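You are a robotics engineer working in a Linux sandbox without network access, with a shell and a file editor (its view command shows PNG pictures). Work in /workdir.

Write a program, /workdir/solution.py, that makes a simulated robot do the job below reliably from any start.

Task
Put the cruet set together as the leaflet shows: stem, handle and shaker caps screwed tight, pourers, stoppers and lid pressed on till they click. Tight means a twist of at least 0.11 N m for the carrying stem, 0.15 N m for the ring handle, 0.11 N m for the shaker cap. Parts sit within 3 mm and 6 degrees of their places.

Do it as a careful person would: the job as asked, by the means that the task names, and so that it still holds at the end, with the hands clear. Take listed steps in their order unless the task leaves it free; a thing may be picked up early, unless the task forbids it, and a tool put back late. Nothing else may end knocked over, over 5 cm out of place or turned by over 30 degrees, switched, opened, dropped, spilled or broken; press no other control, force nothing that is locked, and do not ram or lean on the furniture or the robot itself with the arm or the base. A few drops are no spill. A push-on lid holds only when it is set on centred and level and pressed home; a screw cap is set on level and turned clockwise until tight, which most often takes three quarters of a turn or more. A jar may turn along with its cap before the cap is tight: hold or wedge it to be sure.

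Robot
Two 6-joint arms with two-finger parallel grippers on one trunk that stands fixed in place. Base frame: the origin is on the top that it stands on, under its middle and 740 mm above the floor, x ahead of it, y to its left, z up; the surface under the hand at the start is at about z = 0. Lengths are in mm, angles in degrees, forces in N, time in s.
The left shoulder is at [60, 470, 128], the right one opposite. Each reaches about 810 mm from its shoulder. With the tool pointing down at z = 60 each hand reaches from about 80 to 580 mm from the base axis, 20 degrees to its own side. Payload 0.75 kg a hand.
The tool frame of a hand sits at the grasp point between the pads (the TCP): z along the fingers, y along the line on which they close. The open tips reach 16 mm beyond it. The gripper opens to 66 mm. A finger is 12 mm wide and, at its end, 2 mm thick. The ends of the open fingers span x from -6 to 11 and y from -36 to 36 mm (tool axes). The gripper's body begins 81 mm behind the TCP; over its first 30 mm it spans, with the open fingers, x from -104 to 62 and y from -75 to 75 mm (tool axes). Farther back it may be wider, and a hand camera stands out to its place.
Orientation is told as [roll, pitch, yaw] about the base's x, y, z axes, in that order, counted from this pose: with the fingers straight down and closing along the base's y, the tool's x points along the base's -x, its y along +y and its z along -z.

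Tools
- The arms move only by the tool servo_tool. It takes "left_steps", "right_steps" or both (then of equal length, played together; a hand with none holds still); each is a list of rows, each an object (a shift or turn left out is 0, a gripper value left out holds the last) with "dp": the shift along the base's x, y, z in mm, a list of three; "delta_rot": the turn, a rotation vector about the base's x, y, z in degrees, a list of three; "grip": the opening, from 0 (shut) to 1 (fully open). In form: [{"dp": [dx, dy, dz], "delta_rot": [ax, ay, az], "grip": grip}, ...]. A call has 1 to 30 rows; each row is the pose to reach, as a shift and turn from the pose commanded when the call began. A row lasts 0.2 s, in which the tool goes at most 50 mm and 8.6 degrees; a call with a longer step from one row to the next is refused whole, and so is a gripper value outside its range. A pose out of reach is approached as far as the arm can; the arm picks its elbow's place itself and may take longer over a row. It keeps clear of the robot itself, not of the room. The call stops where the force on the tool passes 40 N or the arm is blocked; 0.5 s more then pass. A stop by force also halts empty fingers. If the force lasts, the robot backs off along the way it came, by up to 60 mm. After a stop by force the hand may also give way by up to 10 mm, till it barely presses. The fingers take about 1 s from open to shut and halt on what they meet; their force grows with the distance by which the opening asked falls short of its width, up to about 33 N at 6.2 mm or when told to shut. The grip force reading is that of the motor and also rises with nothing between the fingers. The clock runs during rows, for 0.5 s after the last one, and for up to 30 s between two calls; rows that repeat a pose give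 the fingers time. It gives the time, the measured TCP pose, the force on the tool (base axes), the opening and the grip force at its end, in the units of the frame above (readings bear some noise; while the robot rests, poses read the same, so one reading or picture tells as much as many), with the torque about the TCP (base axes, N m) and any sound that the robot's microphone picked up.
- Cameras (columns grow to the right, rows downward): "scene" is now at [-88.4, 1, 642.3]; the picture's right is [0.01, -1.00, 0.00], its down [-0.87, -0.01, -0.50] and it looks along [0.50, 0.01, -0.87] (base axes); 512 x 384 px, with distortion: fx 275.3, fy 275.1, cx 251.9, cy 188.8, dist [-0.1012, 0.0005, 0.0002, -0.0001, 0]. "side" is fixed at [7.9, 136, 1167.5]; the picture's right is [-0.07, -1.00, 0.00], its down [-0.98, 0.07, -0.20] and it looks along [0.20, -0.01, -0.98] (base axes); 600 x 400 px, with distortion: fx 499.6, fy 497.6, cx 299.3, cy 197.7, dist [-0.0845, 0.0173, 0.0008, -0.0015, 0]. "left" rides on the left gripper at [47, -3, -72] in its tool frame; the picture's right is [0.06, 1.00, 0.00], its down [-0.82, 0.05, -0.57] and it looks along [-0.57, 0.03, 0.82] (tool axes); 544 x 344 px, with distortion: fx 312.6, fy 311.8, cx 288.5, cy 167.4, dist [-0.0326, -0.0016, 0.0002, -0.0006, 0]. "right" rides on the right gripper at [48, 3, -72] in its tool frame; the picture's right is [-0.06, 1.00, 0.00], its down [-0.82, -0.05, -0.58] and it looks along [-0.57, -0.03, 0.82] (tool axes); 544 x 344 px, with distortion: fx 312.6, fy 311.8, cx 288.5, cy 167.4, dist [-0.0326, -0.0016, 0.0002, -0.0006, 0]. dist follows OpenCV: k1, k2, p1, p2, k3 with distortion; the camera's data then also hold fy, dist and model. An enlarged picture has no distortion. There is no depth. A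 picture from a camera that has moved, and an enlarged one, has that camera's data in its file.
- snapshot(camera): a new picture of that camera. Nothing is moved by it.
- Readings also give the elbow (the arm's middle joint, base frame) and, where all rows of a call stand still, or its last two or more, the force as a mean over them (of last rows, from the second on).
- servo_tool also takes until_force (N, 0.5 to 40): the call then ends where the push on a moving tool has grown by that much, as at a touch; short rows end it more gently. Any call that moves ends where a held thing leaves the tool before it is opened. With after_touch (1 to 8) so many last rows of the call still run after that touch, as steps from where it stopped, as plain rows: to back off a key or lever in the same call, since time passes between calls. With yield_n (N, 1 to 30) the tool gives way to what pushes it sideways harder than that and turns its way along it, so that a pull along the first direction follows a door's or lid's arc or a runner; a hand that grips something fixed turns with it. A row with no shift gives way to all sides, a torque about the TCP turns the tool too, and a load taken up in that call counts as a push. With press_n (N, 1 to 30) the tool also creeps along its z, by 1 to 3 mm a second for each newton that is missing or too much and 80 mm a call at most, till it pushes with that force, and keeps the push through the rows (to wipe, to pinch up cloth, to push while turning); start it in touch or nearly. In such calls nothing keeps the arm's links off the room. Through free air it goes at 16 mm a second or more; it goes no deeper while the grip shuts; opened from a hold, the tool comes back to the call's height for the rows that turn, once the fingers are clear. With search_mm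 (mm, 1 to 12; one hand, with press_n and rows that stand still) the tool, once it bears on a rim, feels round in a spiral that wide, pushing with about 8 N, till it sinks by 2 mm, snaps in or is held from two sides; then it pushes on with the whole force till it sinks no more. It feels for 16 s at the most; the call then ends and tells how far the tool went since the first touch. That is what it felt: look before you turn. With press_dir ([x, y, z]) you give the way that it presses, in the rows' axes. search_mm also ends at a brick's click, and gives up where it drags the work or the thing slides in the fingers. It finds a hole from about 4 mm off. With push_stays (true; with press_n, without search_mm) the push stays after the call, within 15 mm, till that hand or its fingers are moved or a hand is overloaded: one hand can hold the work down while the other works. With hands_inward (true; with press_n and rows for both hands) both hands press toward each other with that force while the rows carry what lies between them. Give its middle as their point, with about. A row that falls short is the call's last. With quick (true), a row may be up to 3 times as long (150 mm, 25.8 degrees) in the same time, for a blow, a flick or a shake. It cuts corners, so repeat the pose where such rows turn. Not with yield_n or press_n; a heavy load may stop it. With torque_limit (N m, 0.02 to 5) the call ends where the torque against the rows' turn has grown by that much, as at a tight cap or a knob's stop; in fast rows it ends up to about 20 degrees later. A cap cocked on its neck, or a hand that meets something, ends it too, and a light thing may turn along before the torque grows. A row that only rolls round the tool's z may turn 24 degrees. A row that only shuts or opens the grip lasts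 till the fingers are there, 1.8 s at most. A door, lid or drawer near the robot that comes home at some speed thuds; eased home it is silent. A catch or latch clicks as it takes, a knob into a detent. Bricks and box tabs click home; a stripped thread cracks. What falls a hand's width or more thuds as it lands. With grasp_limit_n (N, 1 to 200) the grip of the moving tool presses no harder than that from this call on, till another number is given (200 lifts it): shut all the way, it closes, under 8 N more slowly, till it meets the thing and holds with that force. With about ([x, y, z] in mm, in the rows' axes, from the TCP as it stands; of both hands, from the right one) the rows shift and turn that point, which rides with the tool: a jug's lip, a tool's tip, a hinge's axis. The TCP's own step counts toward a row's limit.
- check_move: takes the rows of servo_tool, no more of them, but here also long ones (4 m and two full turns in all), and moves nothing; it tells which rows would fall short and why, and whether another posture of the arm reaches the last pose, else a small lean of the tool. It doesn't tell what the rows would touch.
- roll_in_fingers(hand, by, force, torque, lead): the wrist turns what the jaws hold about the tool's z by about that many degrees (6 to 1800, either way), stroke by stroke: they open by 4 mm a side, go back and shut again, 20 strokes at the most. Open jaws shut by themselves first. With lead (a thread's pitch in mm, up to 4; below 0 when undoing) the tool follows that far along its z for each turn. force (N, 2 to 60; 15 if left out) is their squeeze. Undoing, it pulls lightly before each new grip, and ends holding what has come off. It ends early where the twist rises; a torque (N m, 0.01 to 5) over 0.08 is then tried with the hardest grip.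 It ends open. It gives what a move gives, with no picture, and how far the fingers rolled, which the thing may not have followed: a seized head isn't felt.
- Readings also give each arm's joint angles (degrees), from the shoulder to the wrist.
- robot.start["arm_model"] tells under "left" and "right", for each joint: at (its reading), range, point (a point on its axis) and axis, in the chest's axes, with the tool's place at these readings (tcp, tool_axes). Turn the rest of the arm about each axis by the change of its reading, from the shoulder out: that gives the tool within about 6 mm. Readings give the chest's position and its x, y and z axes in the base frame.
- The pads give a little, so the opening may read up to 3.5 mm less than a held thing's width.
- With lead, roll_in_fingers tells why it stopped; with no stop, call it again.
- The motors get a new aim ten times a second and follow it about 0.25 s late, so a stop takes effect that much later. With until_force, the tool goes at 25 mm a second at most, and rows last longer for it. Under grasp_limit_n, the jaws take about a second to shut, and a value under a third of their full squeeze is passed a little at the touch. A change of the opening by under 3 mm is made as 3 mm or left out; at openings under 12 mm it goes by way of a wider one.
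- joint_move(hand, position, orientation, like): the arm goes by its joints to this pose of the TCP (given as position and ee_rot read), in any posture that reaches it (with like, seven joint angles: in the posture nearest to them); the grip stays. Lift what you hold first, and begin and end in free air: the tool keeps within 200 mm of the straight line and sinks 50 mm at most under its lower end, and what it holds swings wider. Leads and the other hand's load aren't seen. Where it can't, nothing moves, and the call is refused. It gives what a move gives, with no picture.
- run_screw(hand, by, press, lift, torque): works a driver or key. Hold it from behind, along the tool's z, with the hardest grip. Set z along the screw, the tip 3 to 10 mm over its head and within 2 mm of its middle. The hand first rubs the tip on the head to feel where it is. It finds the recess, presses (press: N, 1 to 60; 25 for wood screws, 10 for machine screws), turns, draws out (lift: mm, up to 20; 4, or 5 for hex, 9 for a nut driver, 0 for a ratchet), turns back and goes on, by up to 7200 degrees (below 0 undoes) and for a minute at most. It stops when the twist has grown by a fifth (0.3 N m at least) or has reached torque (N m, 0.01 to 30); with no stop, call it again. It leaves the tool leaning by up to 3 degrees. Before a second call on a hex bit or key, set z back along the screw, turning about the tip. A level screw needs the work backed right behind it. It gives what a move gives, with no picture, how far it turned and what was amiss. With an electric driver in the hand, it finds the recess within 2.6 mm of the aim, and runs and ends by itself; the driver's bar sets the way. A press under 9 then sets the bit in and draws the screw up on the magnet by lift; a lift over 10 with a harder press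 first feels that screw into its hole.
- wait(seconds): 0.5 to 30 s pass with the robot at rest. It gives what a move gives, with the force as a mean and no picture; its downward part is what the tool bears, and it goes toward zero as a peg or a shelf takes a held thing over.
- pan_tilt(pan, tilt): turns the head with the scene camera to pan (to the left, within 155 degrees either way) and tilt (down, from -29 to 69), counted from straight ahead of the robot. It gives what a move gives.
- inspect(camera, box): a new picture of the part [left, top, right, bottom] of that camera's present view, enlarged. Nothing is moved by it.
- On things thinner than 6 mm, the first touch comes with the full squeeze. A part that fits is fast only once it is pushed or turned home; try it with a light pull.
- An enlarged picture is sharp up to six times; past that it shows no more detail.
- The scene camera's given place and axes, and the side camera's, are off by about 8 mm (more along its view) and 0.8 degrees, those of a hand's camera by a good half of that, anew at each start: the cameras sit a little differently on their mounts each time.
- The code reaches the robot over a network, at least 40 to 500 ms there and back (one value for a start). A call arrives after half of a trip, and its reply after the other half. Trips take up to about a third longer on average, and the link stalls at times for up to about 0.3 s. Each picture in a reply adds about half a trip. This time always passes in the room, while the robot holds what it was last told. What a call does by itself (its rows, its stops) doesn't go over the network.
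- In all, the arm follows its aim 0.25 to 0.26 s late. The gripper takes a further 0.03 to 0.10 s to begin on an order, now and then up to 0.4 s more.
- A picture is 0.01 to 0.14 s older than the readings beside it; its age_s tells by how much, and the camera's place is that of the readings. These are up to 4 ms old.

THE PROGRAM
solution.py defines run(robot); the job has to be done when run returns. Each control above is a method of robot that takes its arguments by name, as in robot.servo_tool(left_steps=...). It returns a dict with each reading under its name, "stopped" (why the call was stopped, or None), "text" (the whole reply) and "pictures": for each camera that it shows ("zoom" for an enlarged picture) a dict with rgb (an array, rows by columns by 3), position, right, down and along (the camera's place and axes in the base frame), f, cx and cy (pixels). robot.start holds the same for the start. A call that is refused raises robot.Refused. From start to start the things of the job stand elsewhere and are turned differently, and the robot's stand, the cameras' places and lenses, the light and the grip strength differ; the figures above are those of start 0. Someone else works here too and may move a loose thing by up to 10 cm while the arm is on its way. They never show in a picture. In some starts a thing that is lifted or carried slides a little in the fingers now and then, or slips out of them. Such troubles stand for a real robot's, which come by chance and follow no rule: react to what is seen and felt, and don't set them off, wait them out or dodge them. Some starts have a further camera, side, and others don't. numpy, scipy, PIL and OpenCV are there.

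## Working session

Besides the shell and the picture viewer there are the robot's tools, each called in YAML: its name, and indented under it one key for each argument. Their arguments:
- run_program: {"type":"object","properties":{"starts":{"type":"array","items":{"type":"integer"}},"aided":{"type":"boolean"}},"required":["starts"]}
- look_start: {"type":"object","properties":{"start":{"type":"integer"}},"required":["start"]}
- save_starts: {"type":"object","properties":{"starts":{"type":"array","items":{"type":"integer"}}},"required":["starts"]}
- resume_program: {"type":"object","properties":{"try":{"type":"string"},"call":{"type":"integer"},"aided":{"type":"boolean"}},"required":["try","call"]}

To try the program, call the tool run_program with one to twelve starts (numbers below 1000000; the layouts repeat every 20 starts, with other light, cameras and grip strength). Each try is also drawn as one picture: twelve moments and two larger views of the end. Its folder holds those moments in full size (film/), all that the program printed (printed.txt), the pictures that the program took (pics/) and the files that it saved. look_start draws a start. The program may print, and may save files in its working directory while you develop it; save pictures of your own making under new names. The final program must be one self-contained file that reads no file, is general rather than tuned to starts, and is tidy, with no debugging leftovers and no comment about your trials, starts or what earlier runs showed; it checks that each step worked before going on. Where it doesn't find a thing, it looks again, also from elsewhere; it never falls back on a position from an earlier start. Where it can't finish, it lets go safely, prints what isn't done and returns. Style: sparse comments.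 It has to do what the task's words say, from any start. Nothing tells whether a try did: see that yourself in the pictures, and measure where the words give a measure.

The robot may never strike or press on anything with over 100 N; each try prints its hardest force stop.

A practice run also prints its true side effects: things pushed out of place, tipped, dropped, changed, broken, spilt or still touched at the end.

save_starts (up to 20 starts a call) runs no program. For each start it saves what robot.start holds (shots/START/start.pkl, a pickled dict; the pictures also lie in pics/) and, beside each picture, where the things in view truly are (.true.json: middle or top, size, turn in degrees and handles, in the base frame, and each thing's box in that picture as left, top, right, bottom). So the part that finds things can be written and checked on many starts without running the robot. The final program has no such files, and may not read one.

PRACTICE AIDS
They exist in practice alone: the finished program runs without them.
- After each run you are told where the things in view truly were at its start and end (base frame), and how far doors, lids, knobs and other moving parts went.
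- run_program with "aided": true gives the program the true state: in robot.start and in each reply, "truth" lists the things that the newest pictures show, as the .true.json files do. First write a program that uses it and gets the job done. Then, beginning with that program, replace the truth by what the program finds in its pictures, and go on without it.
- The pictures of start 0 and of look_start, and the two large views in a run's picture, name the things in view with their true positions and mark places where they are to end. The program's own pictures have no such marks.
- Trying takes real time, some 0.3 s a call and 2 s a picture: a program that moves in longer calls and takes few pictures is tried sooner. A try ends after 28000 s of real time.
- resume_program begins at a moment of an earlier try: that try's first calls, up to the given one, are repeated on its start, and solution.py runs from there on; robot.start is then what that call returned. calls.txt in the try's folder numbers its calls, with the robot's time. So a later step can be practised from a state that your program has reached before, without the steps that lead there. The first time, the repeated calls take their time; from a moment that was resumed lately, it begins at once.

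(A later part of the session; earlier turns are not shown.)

```bash
cd /workdir && ls && wc -l src/*.py && cat src/job.py
```

```text
build.py
dev.py
dimfit.py
exp
hands.py
lint.py
mock.py
mont.py
offl.py
pics
runs
shots
showfit.py
solution.py
src
start0
summ.py
svy.py
tmp
tw.py
   190 src/arm.py
   107 src/devhook.py
   288 src/fit.py
   729 src/job.py
   155 src/kin.py
   171 src/model.py
   203 src/plan.py
   212 src/see.py
  2055 total


# ---------------------------------------------------------------- keeping track of the table

STEPS = [  # part, kind, tint, base; its height on the base when home, and when it first meets the mouth
    ('stem', STEM, 'steel', 'block', BLOCK_TOP, 46.0),
    ('oil cruet', OIL, 'green', 'block', POCKET_FLOOR, BLOCK_TOP),
    ('vinegar cruet', VINEGAR, 'red', 'block', POCKET_FLOOR, BLOCK_TOP),
    ('oil pourer', OIL_POURER, 'green', 'oil cruet', 93.0, 105.0),
    ('vinegar pourer', VINEGAR_POURER, 'red', 'vinegar cruet', 80.0, 92.0),
    ('oil stopper', OIL_STOPPER, 'green', 'oil pourer', 23.1, 37.3),
    ('vinegar stopper', VINEGAR_STOPPER, 'red', 'vinegar pourer', 23.1, 37.3),
    ('salt shaker', SHAKER, 'white', 'block', POCKET_FLOOR, BLOCK_TOP),
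    ('pepper shaker', SHAKER, 'black', 'block', POCKET_FLOOR, BLOCK_TOP),
    ('salt cap', CAP, 'grey', 'salt shaker', 52.5, 62.0),
    ('pepper cap', CAP, 'grey', 'pepper shaker', 52.5, 62.0),
    ('pot', POT, 'blue', 'block', POCKET_FLOOR, BLOCK_TOP),
    ('lid', LID, 'wood', 'pot', 62.0, 70.0),
    ('ring', RING, 'steel', 'stem', 120.0, 130.0)]
THREADS = {STEM: (1440, 0.11), CAP: (540, 0.11), RING: (1440, 0.15)}  # length in degrees, twist when tight
PUSH_FITS = (*POURERS, *STOPPERS, LID)
HOVER = 24
POSTURES = [  # roll, lean and distance of a hand's camera in the calibration views
    (0, 0, 290), (-70, -20, 260), (-140, 15, 270), (0, -35, 240), (70, 10, 260), (140, 25, 290)]
CLEARINGS = [(60, 0, 0), (400, 0, 0), (200, 130, 0), (200, -130, 0), (300, 400, 0), (300, -400, 0)]


class Seat:
    """Where a part belongs on its base, and how deep it goes in or on from the first touch."""

    def __init__(self, base, place, depth):
        self.base, self.place, self.depth = base, place, depth

    @property
    def pose(self):
        return self.base.pose @ self.place


class Bench:
    """The things on the table as last seen, and the cameras and arms that look at them."""

    def __init__(self, robot):
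        self.robot = robot
        self.arms = [Arm(robot, hand) for hand in SIDE]
        self.head_error, self.setbacks = np.eye(4), 0
        self.block = Thing('block', BLOCK, 'wood')
        self.trays = [Thing('tray', TRAY, 'white') for _ in SIDE]
        self.cups = [Thing('cup', CUP, 'pale') for _ in SIDE]
        self.parts = {}
        for name, kind, tint, base, height, mouth in STEPS:
            part = self.parts[name] = Thing(name, kind, tint)
            place = frame([*SEATS.get(name, (0, 0)), height])
            part.seat = Seat(self.parts.get(base, self.block), place, mouth - height)

    def things(self):
        return [t for t in (self.block, *self.trays, *self.parts.values(), *self.cups) if t.pose is not None]

    def move_block(self, T):
        self.block.pose = T
        for part in self.parts.values():
            if part.base:
                part.pose = part.base.pose @ part.place

    def far_edge(self):
        return max([apply(t.pose, sheet(*(BLOCK_HALF if t is self.block else TRAY_HALF), 0))[:, 0].max()
                    for t in self.things() if t.kind in (BLOCK, TRAY)], default=480.0)

    def room(self, *skip):
        """The table and what stands on it; a lost part may be anywhere, and the leaflet leans behind the trays."""
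        skip = [*skip, *(arm.load for arm in self.arms)]
        far = max([self.far_edge()] + [t.middle[0] + 30 for t in self.things() if t.held_before])
        floor = max([part.kind.height + TRAY_FLOOR for part in self.parts.values() if part.pose is None], default=-3)
        behind = [(far + 500 + gap, 0, 0, 500, 2000, 0, top) for gap, top in ((15, 45), (40, 90), (65, 135), (90, 320))]
        prisms = [p for t in self.things() if t not in skip for p in t.prisms()]
        return Room(FIXTURES + prisms + behind + [(0, 0, 0, 2000, 2000, 0, floor)])

    def travel(self, arm, T):
        arm.anchor()
        arm.follow(route(self.room(), arm, T))

    def park(self, *arms):
        for arm in arms:
            state = state_of(arm.pose)
            lean = np.clip(state[5], -25, 25) if arm.load else 0
            T = frame_of([250, 540 * SIDE[arm.hand], 240, 20 * SIDE[arm.hand], 0, lean])
            if np.linalg.norm(state[:3] - T[:3, 3]) > 35:
                self.travel(arm, T)

    def make_way(self, arm):
        self.park(*(other for other in self.arms if other is not arm))

    def overview(self):
        self.park(*self.arms)
        view = panorama(self.robot)
        view.camera = self.head_error @ view.camera
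        return view

    def survey(self, view):
        """Checks in the head camera's view that everything is where it was, and seeks what is not."""
        finder = Finder(view)
        for thing in (self.block, *self.trays):
            fit, poses = Fit(None, 0.0, 0), stances(thing.kind)
            if thing.pose is not None:
                fit = finder.judge(thing, thing.pose, 8, self.things())
                poses = [T for T in poses if thing is not self.block or T[:3, 0] @ thing.pose[:3, 0] > 0]
            if fit.share < 0.7:
                fit = best_of(fit, finder.locate(thing, poses, (50, -480), (520, 480)))
            log('   survey', thing.name, round(fit.share, 2))
            if fit.share > 0.3:
                thing.pose = view.on_table(fit.pose)
                finder.accept(thing)
            elif thing is self.block:
                raise Setback('the block is not to be seen')
        self.move_block(self.block.pose)
        missing, held = [], [arm.load for arm in self.arms]
        for part in sorted(self.parts.values(), key=lambda p: (list(TINTS).index(p.tint), -p.kind.height)):
            if part not in held:
                fit = Fit(None, 0.0, 0) if part.pose is None else finder.judge(part, part.pose, 3, self.things())
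                SHARES.append(f'{part.name[:3]}{part.name.split()[-1][:2]}={fit.share:.2f}')  # dev
                if fit.share < SEEN:
                    missing.append(part)
                    continue
                if not part.base:
                    part.pose = shifted(rested(part.kind, fit.pose), (part.pose - fit.pose)[2, 3] * Z)
                finder.accept(part)
        log('   survey', *SHARES); SHARES.clear()
        self.seek(finder, missing, (0, -560), (self.far_edge() + 30, 560))
        for cup, tray in zip(self.cups, self.trays):
            if tray.pose is not None:
                fit = finder.locate(cup, stances(CUP), tray.pose[:2, 3] - 90, tray.pose[:2, 3] + 90)
                cup.pose = rested(CUP, fit.pose) if fit.share > 0.55 else None
                log('   survey cup', round(fit.share, 2), fit.pose is not None and apply(inv(tray.pose), fit.pose[:3, 3]))

    def seek(self, finder, missing, low, high):
        """Searches for parts between two corners: first for sure matches, then for doubtful and toppled ones."""
        for least in (SURE, SEEN + 0.05):
            for part in sorted(missing, key=lambda part: part.done):
                if part not in finder.known and (least == SURE or not part.done):
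                    poses = stances(part.kind, part.kind in TIPPY or least < SURE, least < SURE and self.setbacks > 0)
                    fits = [finder.locate(part, poses, low, high)]
                    fits += [finder.judge(part, shifted(part.seat.pose @ T, k * part.seat.depth * Z), 3)
                             for T in stances(part.kind) for k in (0, 0.4, 0.8) if part.held_before]
                    fit = best_of(*fits)
                    log('   seek', part.name, round(fit.share, 2), fit.pose is not None and (fit.pose[:3, 3], fit.pose[:3, 2]), TRUE(part, fit.pose))
                    if fit.share > least:
                        part.pose, part.base, part.done = rested(part.kind, fit.pose), None, False
                        finder.accept(part)

    def look_around(self, part):
        """Searches the table with the hands' cameras for a part that the head does not see."""
        for x, y in itertools.product((280, 140, 400), (260, -260, 80, -80, 420, -420)):
            arm, target = self.arms[y < 0], np.array([x, y, 0.0])
            T = lookout(self.room(), arm, target, 0, 20, 300)
            if T is not None and arm.load is None:
                self.make_way(arm)
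                self.travel(arm, T)
                arm.open_to(66)
                finder = Finder(arm.view(padded(target[None], 130)))
                for thing in self.things():
                    finder.accept(thing)
                self.seek(finder, [part], target[:2] - 130, target[:2] + 130)
                if part.pose is not None:
                    return
        part.not_at.clear()
        raise Setback(f'the {part.name} is not to be found')

    def calibrate(self):
        """Finds each arm's joint offsets, and the block's place, from views of the block in varied postures."""
        seen, guess, x = [], self.block.pose, np.zeros(15)

        def block_at(x):
            return step_pose(guess, np.r_[x[12:14], 0, 0, 0, x[14]])

        def misfit(x):
            out = [x[:12] / np.tile([1, 0.7, 0.7, 2.5, 2, 3], 2), x[12:] / [8, 8, 1.5]]
            for k, q, camera, pose, weight in seen:
                truly = fk(self.arms[k].hand, q + x[6 * k:6 * k + 6]) @ self.arms[k].mount
                out.append(weight @ pose_gap(camera @ inv(truly) @ block_at(x), pose))
            return np.concatenate(out)

        for k, arm in enumerate(self.arms):
            arm.find_mount()
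            arm.open_to(66)
            for posture in POSTURES:
                T = lookout(self.room(), arm, apply(self.block.pose, BLOCK_TOP * Z), *posture)
                if T is None:
                    continue
                self.travel(arm, T)
                view = arm.view(padded(apply(self.block.pose, BLOCK.points), 25))
                fit = refine([view], BLOCK.shapes, self.block.pose, belief(20, 3), search=35)
                fit = refine([view], BLOCK.shapes, self.block.pose, belief(20, 3), start=fit.pose)
                if fit.share > SURE and fit.count > 80:
                    spread = np.linalg.inv(fit.information + 1e-6 * np.eye(6)) + np.diag([0.25] * 3 + [0.02] * 3)
                    seen.append((k, ik(arm.hand, arm.read), view.camera, fit.pose,
                                 np.linalg.inv(np.linalg.cholesky(spread))))
                    x = optimize.least_squares(misfit, x, loss='soft_l1', f_scale=1.5).x
                    self.arms[0].offsets, self.arms[1].offsets = x[:6], x[6:12]
                    self.block.pose = block_at(x)
            self.park(arm)
            if sum(entry[0] == k for entry in seen) < 3:
                raise Setback(f'the {arm.hand} camera has too few views of the block')
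        log('CALIBRATED', len(seen), x, np.abs(misfit(x)).max(), TRUE(self.block))

    def prepare(self):
        """Finds the things, and brings the arms and the head camera into agreement about them."""
        self.robot.pan_tilt(pan=0, tilt=60)
        view = self.overview()
        self.survey(view)
        before = refine([view], BLOCK.shapes, self.block.pose, belief(12, [1, 1, 8])).pose
        self.calibrate()
        view = self.overview()
        after = refine([view], BLOCK.shapes, before, belief(12, [1, 1, 8]))
        if after.share < 0.5 or np.linalg.norm(view.project(after.pose[:3, 3]) - view.project(before[:3, 3])) > 2:
            raise Setback('the block was moved while the arms were being calibrated')
        change = self.block.pose @ inv(after.pose)
        self.head_error, view.camera = change @ self.head_error, change @ view.camera
        for thing in (*self.trays, *self.parts.values()):
            thing.pose = None
        self.survey(view)
        salt, pepper, first, second = pairs = [part for part in self.parts.values() if part.kind in (SHAKER, CAP)]
        if all(part.pose is not None for part in pairs):
            if (first.middle - second.middle) @ (salt.middle - pepper.middle) < 0:
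                first.pose, second.pose = second.pose, first.pose

    def examine(self, arm, thing, search=10.0, about=None, others=()):
        """Fits a thing that is not in the hand to a new picture, from its pose and from any others given."""
        kind, guesses = thing.kind, []
        if kind is RING and not stance(thing.pose):
            others = [thing.pose @ standing([0, 0, 0], yaw) for yaw in (-32, -16, 16, 32)]
        for T in (thing.pose, *others):
            pivot = (apply(T, kind.height / 2 * Z) if about is None else about) - T[:3, 3]
            tilt = 0.5 if abs(T[2, 2]) > 0.97 else 4
            guesses.append((T, belief([6, 6, 1.5 if thing.base else 2.5], [tilt, tilt, 8 + 2 * tilt], pivot=pivot)))
        view = arm.view(padded(apply(thing.pose, kind.points), search + 3))
        return best_fit(view, kind, guesses, screens(thing, thing.pose, self.things()), search)

    def examine_load(self, arm, knocked=False):
        """Fits the held thing to a new picture; it may have slid between the pads, or swung when it was knocked."""
        part = arm.load
        view = arm.view(padded(apply(part.pose, part.kind.points), 8))
        tool, best = arm.pose, SEEN
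        T = tool @ arm.in_hand
        pad = apply(tool, PAD) - T[:3, 3]
        slid, both = (belief([3, 0.4, 3], [swing / 5, swing, 1.5], tool[:3, :3], pad) for swing in (0.4, 4))
        swung = both + belief([0.3, 0.3, 99], 99, pivot=pad)
        for prior, search, handicap in ((swung if knocked else slid, 0, 0), (slid, 7, 0.03), (both, 7, 0.05)):
            fit = best_fit(view, part.kind, [(T, prior)], (), search)
            if fit.share - handicap > best:
                best, arm.in_hand, part.pose = fit.share - handicap, inv(tool) @ fit.pose, fit.pose

    def sight(self, arm, thing, point, search=7.0):
        """Where a point of the set truly is, as a frame; the whole set is then taken to be shifted alike."""
        fit = self.examine(arm, thing, search, about=apply(thing.pose, point))
        found = standing(apply(fit.pose, point), bearing(fit.pose[:, 0]))
        if fit.share < SEEN or (thing is self.block and abs(found[2, 3] - point[2]) > 5):
            raise Setback(f'the {thing.name} is not where it was seen')
        T = shifted(self.block.pose, (found[:3, 3] - apply(thing.pose, point)) * [1, 1, 0])
        self.move_block(spun(T, bearing((inv(T) @ found)[:, 0]), found[:3, 3]) if thing is self.block else T)
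        return found


# ---------------------------------------------------------------- the job

def likeliest(stops, spread):
    """How far from where it is seen a mouth most likely is, given where and how low its rim has been met."""
    offsets = np.mgrid[-5:5.1:0.25, -5:5.1:0.25, :1].reshape(3, -1).T
< truncated lines 298-483 >
...pth + 4) * Z)
        arm.settle(here, arm.in_hand[:3, 3], (4,) if part.pose[2, 3] < floor + depth + 18 else (9, 4))
        log('   above', (part.pose - put @ arm.in_hand)[:3, 3])
        for height in (depth - 2.5, depth - 5, depth - 7.5, -2):
            arm.glide(here, shifted(put, height * Z), stride=3)
            here, left = shifted(put, height * Z), part.pose[2, 3] - floor
            if left > depth - 2.7 and left - height > (3.2 if part.kind.height > 60 else 4.7):
                break
        log('   peck', round(height - depth, 1), (part.pose - put @ arm.in_hand)[:3, 3], 'mouth', round(depth, 1))
        if left < (depth - 2.7 if part.kind in THREADS else 5):
            return None
        tool = arm.pose
        arm.glide(here, shifted(put, (depth + clear) * Z))
        self.examine_load(arm, knocked=True)
        return (tool @ arm.in_hand)[:3, 3]

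    def insert(self, arm):
        """Carries the held part over its seat and feels it into the mouth, allowing for the hand's drift."""
        part, seat = arm.load, arm.load.seat
        self.examine_load(arm)
        cost, put = self.best_put(self.room(), arm, part, arm.in_hand, seat.pose)
        if cost == np.inf:
            self.put_down(arm)
            raise Setback(f'the {part.name} cannot be brought to its place as it is held')
        self.approach(arm, put, (seat.depth + HOVER) * Z)
        self.examine_load(arm)
        arm.heard.clear()
        stops, drift = np.zeros((0, 3)), np.zeros(3)
        for k in range(24):
            if k % 3 == 0:
                hover = shifted(put, (seat.depth + HOVER) * Z)
                aside = vantage(self.room(), arm, seat, hover, self.things())
                if np.any(aside != hover):
                    arm.glide(hover, aside, stride=10)
                goal = self.sight(arm, seat.base, seat.place[:3, 3])
                if np.any(aside != hover):
                    arm.glide(aside, hover, stride=10)
            put = seating(arm.in_hand, goal, put, 90 if part.kind is SHAKER else 1)
            if strain(arm.hand, put) == np.inf or body_clearance(self.room(), arm.hand, put) < 2:
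                raise Setback(f'the {part.name} has shifted too far in the fingers')
            nudge = likeliest(stops - goal[:3, 3], 2 + 2 * self.setbacks) - drift
            log('   aim', nudge, drift, goal[:3, 3])
            stop = self.peck(arm, shifted(put, nudge), HOVER if k % 3 == 2 else 12)
            if stop is None:
                break
            stops = np.vstack([stops, stop])
            drift += (np.clip(stop - goal[:3, 3] - nudge, -3, 3) * [1, 1, 0] - drift) / (k + 2)
        else:
            raise Setback(f'the {part.name} does not go into its place')
        log('   seated', part.name, 'pecks', k + 1, nudge[:2], part.pose[:3, 3] - goal[:3, 3], part.pose[:3, 2])
        yaw = bearing((inv(seat.pose) @ part.pose)[:, 0]) if part.kind.period else 0
        proud = np.clip(part.pose[2, 3] - goal[2, 3], 0, seat.depth - 3) if part.kind not in VESSELS else 0
        part.base, part.place = seat.base, seat.place @ standing(proud * Z, yaw)
        self.let_go(arm, part, part.kind.width + 2 * PLAY)
        part.snapped = bool(arm.heard & {'snap', 'click'})
        self.move_block(self.block.pose)
        fit = self.examine(arm, part, search=5)
        off = fit.pose[:3, 3] - goal[:3, 3]
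        log('   placed', part.name, round(fit.share, 2), off, TRUE(part, fit.pose), TRUE(seat.base))
        if fit.share > SEEN and (np.hypot(off[0], off[1]) > 5 or off[2] > max(seat.depth / 2, 8)):
            part.pose, part.base = rested(part.kind, fit.pose), None
            raise Setback(f'the {part.name} does not sit in its place')
        if fit.share < SEEN:
            raise Setback(f'the {part.name} is not where it was put')

    def swing(self, room, arm, part, hold, lean):
        """The widest range of headings, from high to low, through which a hand can turn on a part."""
        upright = standing(part.pose[:3, 3])
        best, run = [], []
        for heading in bearing(upright[:3, 3] - shoulder(arm.hand)) + np.arange(150, -151, -10):
            T = upright @ grasp(hold, heading, lean)
            free = (strain(arm.hand, shifted(T, 12 * Z)) < 6 and body_clearance(room, arm.hand, T) > 9
                    and room.clearance(apply(T, finger_points(self.gape(part)))) > 2.5)
            run = run + [heading] if free else []
            best = max(best, run, key=len)
        return (best[0], best[-1]) if best else (0, 0)

    def gape(self, part):
        return 62 if part.kind is RING else part.kind.width + 2 * PLAY

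    def plan_turning(self, part):
        """The arm, its lean, its range of headings for each hold, and the tool frame by which it comes and goes.

        The ring is held by its foot; where that leaves less than a half turn, across its hoop in between.
        """
        room, kind, best = self.room(part), part.kind, (np.inf,)
        for lean, arm in itertools.product((0, -8, 8, -15, 15, -22, 22, -29), self.arms):
            cost = (lean / 5) ** 2 + np.linalg.norm(part.middle - shoulder(arm.hand)) / 200
            if cost > best[0] or not fits_in_hand(kind, lean):
                continue
            ranges = {kind: self.swing(room, arm, part, kind, lean)}
            (high, low), least = ranges[kind], 40
            width = high - low
            if kind is RING and width < 200:
                top, bottom = ranges[HOOP] = self.swing(room, arm, part, HOOP, lean)
                width, least = min(high - bottom, top - low, top - bottom + 20) - 20, 80
            if width < least:
                continue
            leans = [lean + more for more in (0, -10, -20) if fits_in_hand(kind, lean + more)]
            doors = [standing(part.pose[:3, 3]) @ grasp(kind, heading, other)
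                     for heading in np.arange(low, high + 1, 20) for other in leans]
            entry, door = cheapest([(awkwardness(room, arm.hand, T, self.gape(part), way_out(kind, part.pose, T))
                                     + ((state_of(T)[5] - lean) / 12) ** 2, T) for T in doors])
            best = cheapest([best, (cost + 400 / width + entry / 3 + self.whim(door), arm, lean, ranges, door)])
        if best[0] == np.inf:
            raise Setback(f'neither hand has room to turn the {part.name}')
        log('SCREW', part.name, round(best[0], 1), best[1].hand, best[2], np.round(list(best[3].values())).tolist(), state_of(best[4]))
        return best[1:]

    def screw(self, part):
        """Turns a part in strokes, and in small steps toward the thread's end, till its twist has risen enough."""
        kind, (thread, tight) = part.kind, THREADS[part.kind]
        arm, lean, ranges, door = self.plan_turning(part)

        def tool(height, heading, lean):
            R = turn(heading * Z) @ turn(lean * Y) @ DOWN
            return frame(part.pose[:3, 3] + height * Z - R @ PAD, R)

        def advance(degrees):
            part.place = part.place @ standing([0, 0, 0], -degrees * (kind is RING))
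            part.place[2, 3] = part.seat.place[2, 3] + 4 * max(0, 1 - part.turned / thread)
            self.move_block(self.block.pose)

        def look():
            found = self.sight(arm, part, kind.grip_height * Z)
            advance(-bearing((inv(part.pose) @ found)[:, 0]))
            log('   look', found[:3, 3] - kind.grip_height * Z, round(bearing(found[:, 0])), TRUE(part), TRUE(self.block))

        def shift_to(goal):
            arm.open_to(self.gape(part))
            arm.anchor()
            if arm.play([tool(*state) for state in np.linspace(here, goal, 2 + int(max(abs(goal - here)) / 8))]):
                raise Setback(f'the {arm.hand} hand was stopped')
            return goal

        def stroke_from(hold):
            high, low = ranges[hold]
            start = high - (high - bearing(part.pose[:, 0]) - 90 * (hold is HOOP)) % 180 if kind is RING else high
            return low - start, hold, start

        middle, (heading, _, tilt) = np.mean(ranges[kind]), state_of(door)[3:]
        here = entry = np.array([kind.grip_height, middle + wrap(heading - middle), tilt])
        self.approach(arm, door, way_out(kind, part.pose, door))
        arm.open_to(min(self.gape(part) + 20, 66))
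        look()
        self.descend(arm, part, tool(*here), self.gape(part))
        arm.heard.clear()
        wary, limit = False, max(thread, part.turned) + 400
        while part.turned < limit and not part.done and 'crack' not in arm.heard:
            room_left, hold, start = cheapest(map(stroke_from, ranges))
            if room_left > -10:
                break
            here = shift_to(np.array([hold.grip_height, start, lean]))
            with contextlib.suppress(Setback):
                look()
            if np.linalg.norm(apply(arm.pose, PAD) - apply(tool(*here), PAD)) > 1.2:
                arm.settle(tool(*here), PAD, within=1.0)
            self.grip(arm, part, hold.width)
            while here[1] > ranges[hold][1] + 4 and part.turned < limit and not part.done:
                free = 0 if wary else thread - 70 - part.turned
                step = min(here[1] - ranges[hold][1], max(min(free, 100), 6))
                headings = np.linspace(here[1], here[1] - step, 2 + int(step / 7.5))[1:]
                stop = arm.command([arm.aim_for(tool(here[0], h, lean), force=2) for h in headings], torque_limit=0.3)
                gone = step - wrap(state_of(arm.pose)[3] - headings[-1]) if stop else step
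                here, part.turned = here - [0, gone, 0], part.turned + gone
                advance(gone)
                if not stop:
                    (part.idle if step > 20 else part.twists).append(arm.twist)
                part.done = is_tight(part.twists, part.idle, tight, stop)
                log('   stroke', round(gone), round(part.turned), 'twist', round(arm.twist, 2), apply(arm.pose, PAD) - apply(tool(*here), PAD), stop or '')
                if stop:
                    wary = True
                    break
        here = shift_to(entry)
        self.let_go(arm, part, self.gape(part))
        with contextlib.suppress(Setback):
            look()
        log('TIGHT', round(part.turned), round(100 * np.median(part.idle + [0.13])), round(100 * max(part.twists, default=0)))
        if not part.done:
            raise Setback(f'the {part.name} does not get tight')

    def press(self, part):
        """Presses a part home with the fingertips, harder and harder till it snaps in."""
        kind = part.kind
        top, opening = (23.1, 13) if kind in POURERS else (kind.height, 0)
        room, rise, best = self.room(part), (kind.height - top + 24) * Z, (np.inf,)
        for lean, arm in itertools.product((0, -5, 5, -10, 10, -15, 15, -20, 20, -25, 25), self.arms):
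            for spin in range(0, 360, 15) if (lean / 6) ** 2 < best[0] else ():
                R = turn(spin * Z) @ turn(lean * Y) @ DOWN
                T = frame(apply(part.pose, top * Z) - R @ NAIL, R)
                cost = awkwardness(room, arm.hand, T, opening, rise) + (lean / 6) ** 2 + self.whim(T)
                best = cheapest([best, (cost, arm, T)])
        if best[0] == np.inf:
            raise Setback(f'neither hand can press on the {part.name}')
        _, arm, T = best
        log('PRESS', part.name, round(best[0], 1), arm.hand, state_of(T)[3:])
        self.approach(arm, T, rise)
        arm.open_to(kind.width + 20)
        T = shifted(T, self.sight(arm, part, top * Z)[:3, 3] - apply(T, NAIL))
        arm.open_to(opening)
        above = shifted(T, rise - 19 * Z)
        arm.settle(above, NAIL, [7], within=1.0)
        arm.heard.clear()
        arm.glide(above, T)
        for force in range(5, 60, 5):
            stop = arm.command([arm.aim_for(T, force - less) for less in (3, 1.5, 0)])
            log('   press', force, pose_gap(arm.pose, T), arm.reply[arm.hand + '_contact_force'], stop or '', arm.heard or '')
            if stop or arm.heard:
                break
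        if not stop:
            arm.command([arm.aim_for(T, force * share) for share in (0.6, 0.3, 0)])
        arm.glide(T, shifted(T, rise), stride=8)
        if not arm.heard & {'snap', 'click'}:
            raise Setback(f'the {part.name} has not clicked')
        part.snapped, part.place[2, 3] = True, part.seat.place[2, 3]

    def mount(self, part):
        self.survey(self.overview())
        for lost in self.parts.values():
            if lost.pose is None:
                self.look_around(lost)
        if not part.base:
            self.insert(next((arm for arm in self.arms if arm.load), None) or self.fetch(part))
        if part.kind in THREADS:
            self.screw(part)
        if part.kind in PUSH_FITS and not part.snapped:
            self.press(part)
        part.done = True

    def withdraw(self, keep):
        """Takes the hands up and out of the way; what they hold is put back unless it is to be kept."""
        for arm in self.arms:
            if arm.load:
                arm.shut()
            elif arm.width < 56 and arm.reply[arm.hand + '_grip_force'] > 5:
                arm.open_to(arm.width + 2 * PLAY + 1)
            arm.anchor()
            here = arm.pose
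            ways = [rise * Z for rise in (70, 45, 20) if strain(arm.hand, shifted(here, rise * Z)) < np.inf]
            if ways and self.room().clearance(apply(here, finger_points(arm.width)) - 20 * Z) < 25:
                arm.glide(here, shifted(here, ways[0]), stride=10)
            if arm.load and not keep:
                self.put_down(arm)
        self.park(*self.arms)

    def persist(self, step, *arguments):
        """Tries a step several times; tells whether it worked."""
        self.failed.clear()
        for self.setbacks in range(7):
            try:
                if self.setbacks:
                    self.withdraw(keep=self.setbacks % 3 > 0)
                step(*arguments)
                return True
            except (Setback, self.robot.Refused) as setback:
                print(f'Setback: {setback}')
                self.failed.append(self.latest)
                log('SETBACK', setback)
        return False

    def assemble(self):
        """Mounts the parts in their order, till a last look finds them all in place."""
        for _ in range(2 * len(self.parts)):
            if all(part.done for part in self.parts.values()):
                self.persist(lambda: self.survey(self.overview()))
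            part = next((part for part in self.parts.values() if not part.done), None)
            if part: checkpoint(self, part.name.replace(' ', '_'))  # dev
            if part is None or not self.persist(self.mount, part):
                return


def run(robot):
    job = Job(robot)
    if job.persist(job.prepare):
        job.assemble()
    job.persist(job.withdraw, False)
    undone = [name for name, part in job.parts.items() if not part.done]
    print('Not done: ' + ', '.join(undone) if undone else 'The cruet set is put together.')
```

```bash
cd /workdir && sed -n 270,490p src/job.py
```

```text
    odds = (1 - 0.9 * np.exp(-apart ** 2 / 1.6)) / (1 + 2 * heights ** 2)
    return offsets[np.argmax(odds.prod(1) / (1 + (offsets ** 2).sum(1) / spread) ** 2.5)]


def is_tight(twists, idle, needed, stopped):
    """Whether the twist has risen well past what is needed; where the pads slip, a smaller margin has to do."""
    if len(twists) < 2:
        return False
    rise = np.array(twists) - np.median(idle + [0.13, 0.13])
    steady = (rise[1:] + rise[:-1]) / 2
    wanted = 0 if stopped else 0.26 - 0.008 * np.sum(steady > 0.06)
    return steady.max() > max(wanted, needed + 0.04) or rise[-1] > 0.35


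class Job(Bench):

    def __init__(self, robot):
        super().__init__(robot)
        self.chance, self.failed = np.random.default_rng(1), []
        self.origin, self.latest = None, np.eye(4)

    def whim(self, T):
        """A cost at random, and for tool frames like those that have failed, so that another way is tried."""
        alike = sum(np.all(np.abs(T - U) < [0.4, 0.4, 0.4, 25]) for U in self.failed)
        return self.chance.uniform(0, 3 * self.setbacks) + 5 * alike

    def approach(self, arm, T, way):
        """Brings a hand to the start of its way to a tool frame."""
        self.latest = T
        self.make_way(arm)
        self.travel(arm, shifted(T, way))

    def best_take(self, room, arm, kind, pose, lean, roll):
        options = []
        for spin, cost in grip_spins(kind, pose):
            grip = grasp(kind, spin, lean, roll)
            T, opening = pose @ grip, pinch(kind, inv(grip))[1] + 2 * PLAY
            options.append((cost + awkwardness(room, arm.hand, T, opening, way_out(kind, pose, T)) + self.whim(T), T))
        return cheapest(options)

    def best_put(self, room, arm, part, in_hand, goal):
        """The best tool frame for bringing a held part to a goal; the ring is to lie along the block."""
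        kind, options, opening = part.kind, [], pinch(part.kind, in_hand)[1] + 2 * PLAY
        seated = np.allclose(goal, part.seat.pose)
        on_stem, rise = kind is RING and seated, part.seat.depth + HOVER if seated else 30
        level = -bearing(in_hand[1]) * (abs(in_hand[1, 2]) < 0.7)
        for spin in (level, level + 180) if stance(goal) else range(0, 360, 15 if on_stem else kind.period or 15):
            pose = goal @ standing([0, 0, 0], spin - 4 * on_stem)
            T = pose @ inv(in_hand)
            cost = awkwardness(room, arm.hand, T, opening, way_out(kind, pose, T), rise * Z)
            options.append((cost + self.whim(T) + 20 * (on_stem and spin % 180 > 0), T))
        return cheapest(options)

    def plan_carrying(self, room, part, start, goal, most=np.inf):
        """The cost, arm and tool frame of the best way to take a part from one pose to another."""
        best = (most, None, None)
        for (cost, lean, roll), arm in itertools.product(grip_leans(part.kind, start, goal), self.arms):
            if cost < best[0] and max(np.linalg.norm(T[:3, 3] - shoulder(arm.hand)) for T in (start, goal)) < 780:
                first, take = self.best_take(room, arm, part.kind, start, lean, roll)
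                if cost + first < best[0]:
                    second = self.best_put(room, arm, part, inv(take) @ start, goal)[0]
                    best = cheapest([best, (cost + first + second, arm, take)])
        return best

    def stopovers(self, room, part, start):
        """Poses in which a part could be set down in free space, as it is or more upright."""
        spots = np.array([(x, y, 0.0) for x in range(100, 480, 20) for y in range(-400, 401, 20)])
        spots = spots[np.hypot(spots[:, 0] - 60, np.abs(spots[:, 1]) - 470) > 240]
        spots[:, 2] = ground(spots, self.things())
        pegs = [(*apply(t.pose, peg)[:2], 0, 0, 0, 5, 20) for t in self.trays if t.pose is not None for peg in PEGS]
        around = Room([p for p in room.prisms if p[6] > TRAY_FLOOR] + pegs)
        spots = spots[around.gaps(spots * [1, 1, 0]) > 29]
        poses = [T for T in stances(part.kind, True) if stance(T) == 1 and stance(start)]
        poses = poses[::1 + len(poses) // 10] + stances(part.kind)[::2] * (stance(start) < 2)
        for target in (start[:3, 3], *CLEARINGS):
            for spot in sorted(spots, key=lambda spot: np.linalg.norm(spot - target))[:1]:
                yield from (shifted(T, spot) for T in poses if around.clearance(apply(T, part.kind.points) + spot) > 6)

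    def choose(self, part, toll):
        """The arm and tool frame that take a part, and where it is first set down if that saves more than the toll."""
        room, seat = self.room(part), part.seat.pose
        best = (*self.plan_carrying(room, part, part.pose, seat), None)
        direct = best[0]  # dev
        for stop in self.stopovers(room, part, part.pose) if best[0] > toll + 4 else ():
            second, arm, _ = self.plan_carrying(room, part, stop, seat, min(best[0] - toll, 35))
            if arm or stance(stop) < stance(part.pose):
                second = second if arm else 60
                first, arm, take = self.plan_carrying(room, part, part.pose, stop, best[0] - toll - second)
                best = (first + second + toll, arm, take, stop) if arm else best
        if best[1] is None:
            raise Setback(f'neither arm can bring the {part.name} to its place')
        log('CHOOSE', part.name, best[1].hand, round(best[0], 1), round(direct, 1), round(angle(-best[2][:3, 2], part.pose[:3, 2])), state_of(best[2]), 'ends' * int(abs(best[2][:3, 1] @ part.pose[:3, 2]) > .7), best[3] is not None and (best[3][:3, 3], best[3][:3, 2]))
        return best[1:]

    def descend(self, arm, part, take, opening):
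        """Brings the open fingers from above a part to either side of it."""
        out = way_out(part.kind, part.pose, take)
        arm.open_to(opening)
        miss = arm.settle(take, PAD, (np.linalg.norm(out) - 12, 5), unit(out), within=1.3)
        if np.linalg.norm(miss) > 4:
            raise Setback(f'the fingers do not get down to the {part.name}')

    def grip(self, arm, part, width):
        arm.shut()
        if abs(arm.width - width + 1.5) > 3.5:
            raise Setback(f'the {part.name} is not between the fingers')

    def let_go(self, arm, part, opening):
        """Opens the fingers and draws them clear."""
        here, arm.load = arm.pose, None
        arm.open_to(opening)
        arm.glide(here, shifted(here, way_out(part.kind, part.pose, here)), stride=10)

    def inspect(self, arm, part):
        """Finds a loose part anew from close by; tells whether it was about where it was taken to be."""
        kind, before = part.kind, part.pose
        arm.open_to(min(kind.width + 30, 66))
        spot = np.r_[part.middle[:2], ground(part.middle[None], self.things())]
        unsure = kind in TIPPY or before[2, 2] < 0.97 or part.held_before
        others = [shifted(T, spot) for T in stances(kind, True, self.setbacks > 0) if unsure]
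        fit = self.examine(arm, part, others=others)
        if fit.share < SEEN:
            part.not_at += [spot] * (fit.share < GONE or self.setbacks > 1)
            part.pose = None
            raise Setback(f'the {part.name} is not where it was seen')
        part.pose = rested(kind, fit.pose)
        if part.pose[2, 2] > 0.97 and not kind.period:
            part.pose = standing(part.pose[:3, 3], bearing(before[:, 0]))
        log('   found', pose_gap(part.pose, before), TRUE(part))
        return np.abs(pose_gap(part.pose, before) / [12, 12, 12, 15, 15, 15]).max() < 1

    def pick_up(self, arm, part, take):
        height, width = pinch(part.kind, inv(take) @ part.pose)
        self.descend(arm, part, take, width + 2 * PLAY)
        self.grip(arm, part, width)
        in_hand = inv(arm.pose) @ part.pose
        in_hand[1, 3] -= apply(in_hand, height * Z)[1]
        self.origin, part.turned, part.twists, part.snapped, part.held_before = part.pose, 0.0, [], False, True
        arm.load, arm.in_hand = part, in_hand
        part.not_at.clear()
        self.examine_load(arm)
        arm.glide(take, shifted(take, 30 * Z), stride=5)

    def put_down(self, arm, goal=None):
        """Sets the held part down at a goal, or else at the handiest free spot."""
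        part, room = arm.load, self.room()
        self.examine_load(arm)
        cost, put = (np.inf, None) if goal is None else self.best_put(room, arm, part, arm.in_hand, goal)
        if cost == np.inf:
            cost, put, goal = cheapest([(*self.best_put(room, arm, part, arm.in_hand, T), T)
                                        for T in self.stopovers(room, part, self.origin)] + [(np.inf, None, None)])
        if cost == np.inf:
            put, goal = self.origin @ inv(arm.in_hand), self.origin
        self.approach(arm, put, 30 * Z)
        self.examine_load(arm)
        put = seating(arm.in_hand, goal, put)
        if arm.settle(shifted(put, 4 * Z), arm.in_hand[:3, 3], [12], within=1.5)[2] > 3:
            raise Setback(f'the {part.name} does not get down to the table')
        arm.glide(shifted(put, 4 * Z), shifted(put, -1.5 * Z), stride=2)
        self.let_go(arm, part, pinch(part.kind, arm.in_hand)[1] + 2 * PLAY)
        part.pose = rested(part.kind, put @ arm.in_hand)

    def fetch(self, part):
        """Picks a part up so that it can be brought to its seat; returns the arm that holds it."""
        toll = 9
        for _ in range(7):
            (arm, take, stopover), planned = self.choose(part, toll), part.pose
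            self.approach(arm, take, way_out(part.kind, planned, take))
            if self.inspect(arm, part):
                self.pick_up(arm, part, part.pose @ inv(planned) @ take)
                if stopover is None:
                    return arm
                self.put_down(arm, stopover)
                toll += 8
        raise Setback(f'no hold is found on the {part.name}')

    def peck(self, arm, put, clear):
        """Lowers the held part from over the mouth to its seat; if it meets the rim, lifts it and tells where.

        A tall part is pressed only lightly, or it would swing between the pads.
        """
        part, depth = arm.load, arm.load.seat.depth
        floor, here = (put @ arm.in_hand)[2, 3], shifted(put, (depth + 4) * Z)
        arm.settle(here, arm.in_hand[:3, 3], (4,) if part.pose[2, 3] < floor + depth + 18 else (9, 4))
        log('   above', (part.pose - put @ arm.in_hand)[:3, 3])
        for height in (depth - 2.5, depth - 5, depth - 7.5, -2):
            arm.glide(here, shifted(put, height * Z), stride=3)
            here, left = shifted(put, height * Z), part.pose[2, 3] - floor
            if left > depth - 2.7 and left - height > (3.2 if part.kind.height > 60 else 4.7):
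                break
        log('   peck', round(height - depth, 1), (part.pose - put @ arm.in_hand)[:3, 3], 'mouth', round(depth, 1))
        if left < (depth - 2.7 if part.kind in THREADS else 5):
            return None
        tool = arm.pose
        arm.glide(here, shifted(put, (depth + clear) * Z))
        self.examine_load(arm, knocked=True)
        return (tool @ arm.in_hand)[:3, 3]

    def insert(self, arm):
        """Carries the held part over its seat and feels it into the mouth, allowing for the hand's drift."""
        part, seat = arm.load, arm.load.seat
        self.examine_load(arm)
        cost, put = self.best_put(self.room(), arm, part, arm.in_hand, seat.pose)
        if cost == np.inf:
            self.put_down(arm)
            raise Setback(f'the {part.name} cannot be brought to its place as it is held')
        self.approach(arm, put, (seat.depth + HOVER) * Z)
        self.examine_load(arm)
        arm.heard.clear()
        stops, drift = np.zeros((0, 3)), np.zeros(3)
        for k in range(24):
            if k % 3 == 0:
                hover = shifted(put, (seat.depth + HOVER) * Z)
                aside = vantage(self.room(), arm, seat, hover, self.things())
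                if np.any(aside != hover):
                    arm.glide(hover, aside, stride=10)
                goal = self.sight(arm, seat.base, seat.place[:3, 3])
                if np.any(aside != hover):
                    arm.glide(aside, hover, stride=10)
            put = seating(arm.in_hand, goal, put, 90 if part.kind is SHAKER else 1)
            if strain(arm.hand, put) == np.inf or body_clearance(self.room(), arm.hand, put) < 2:
```

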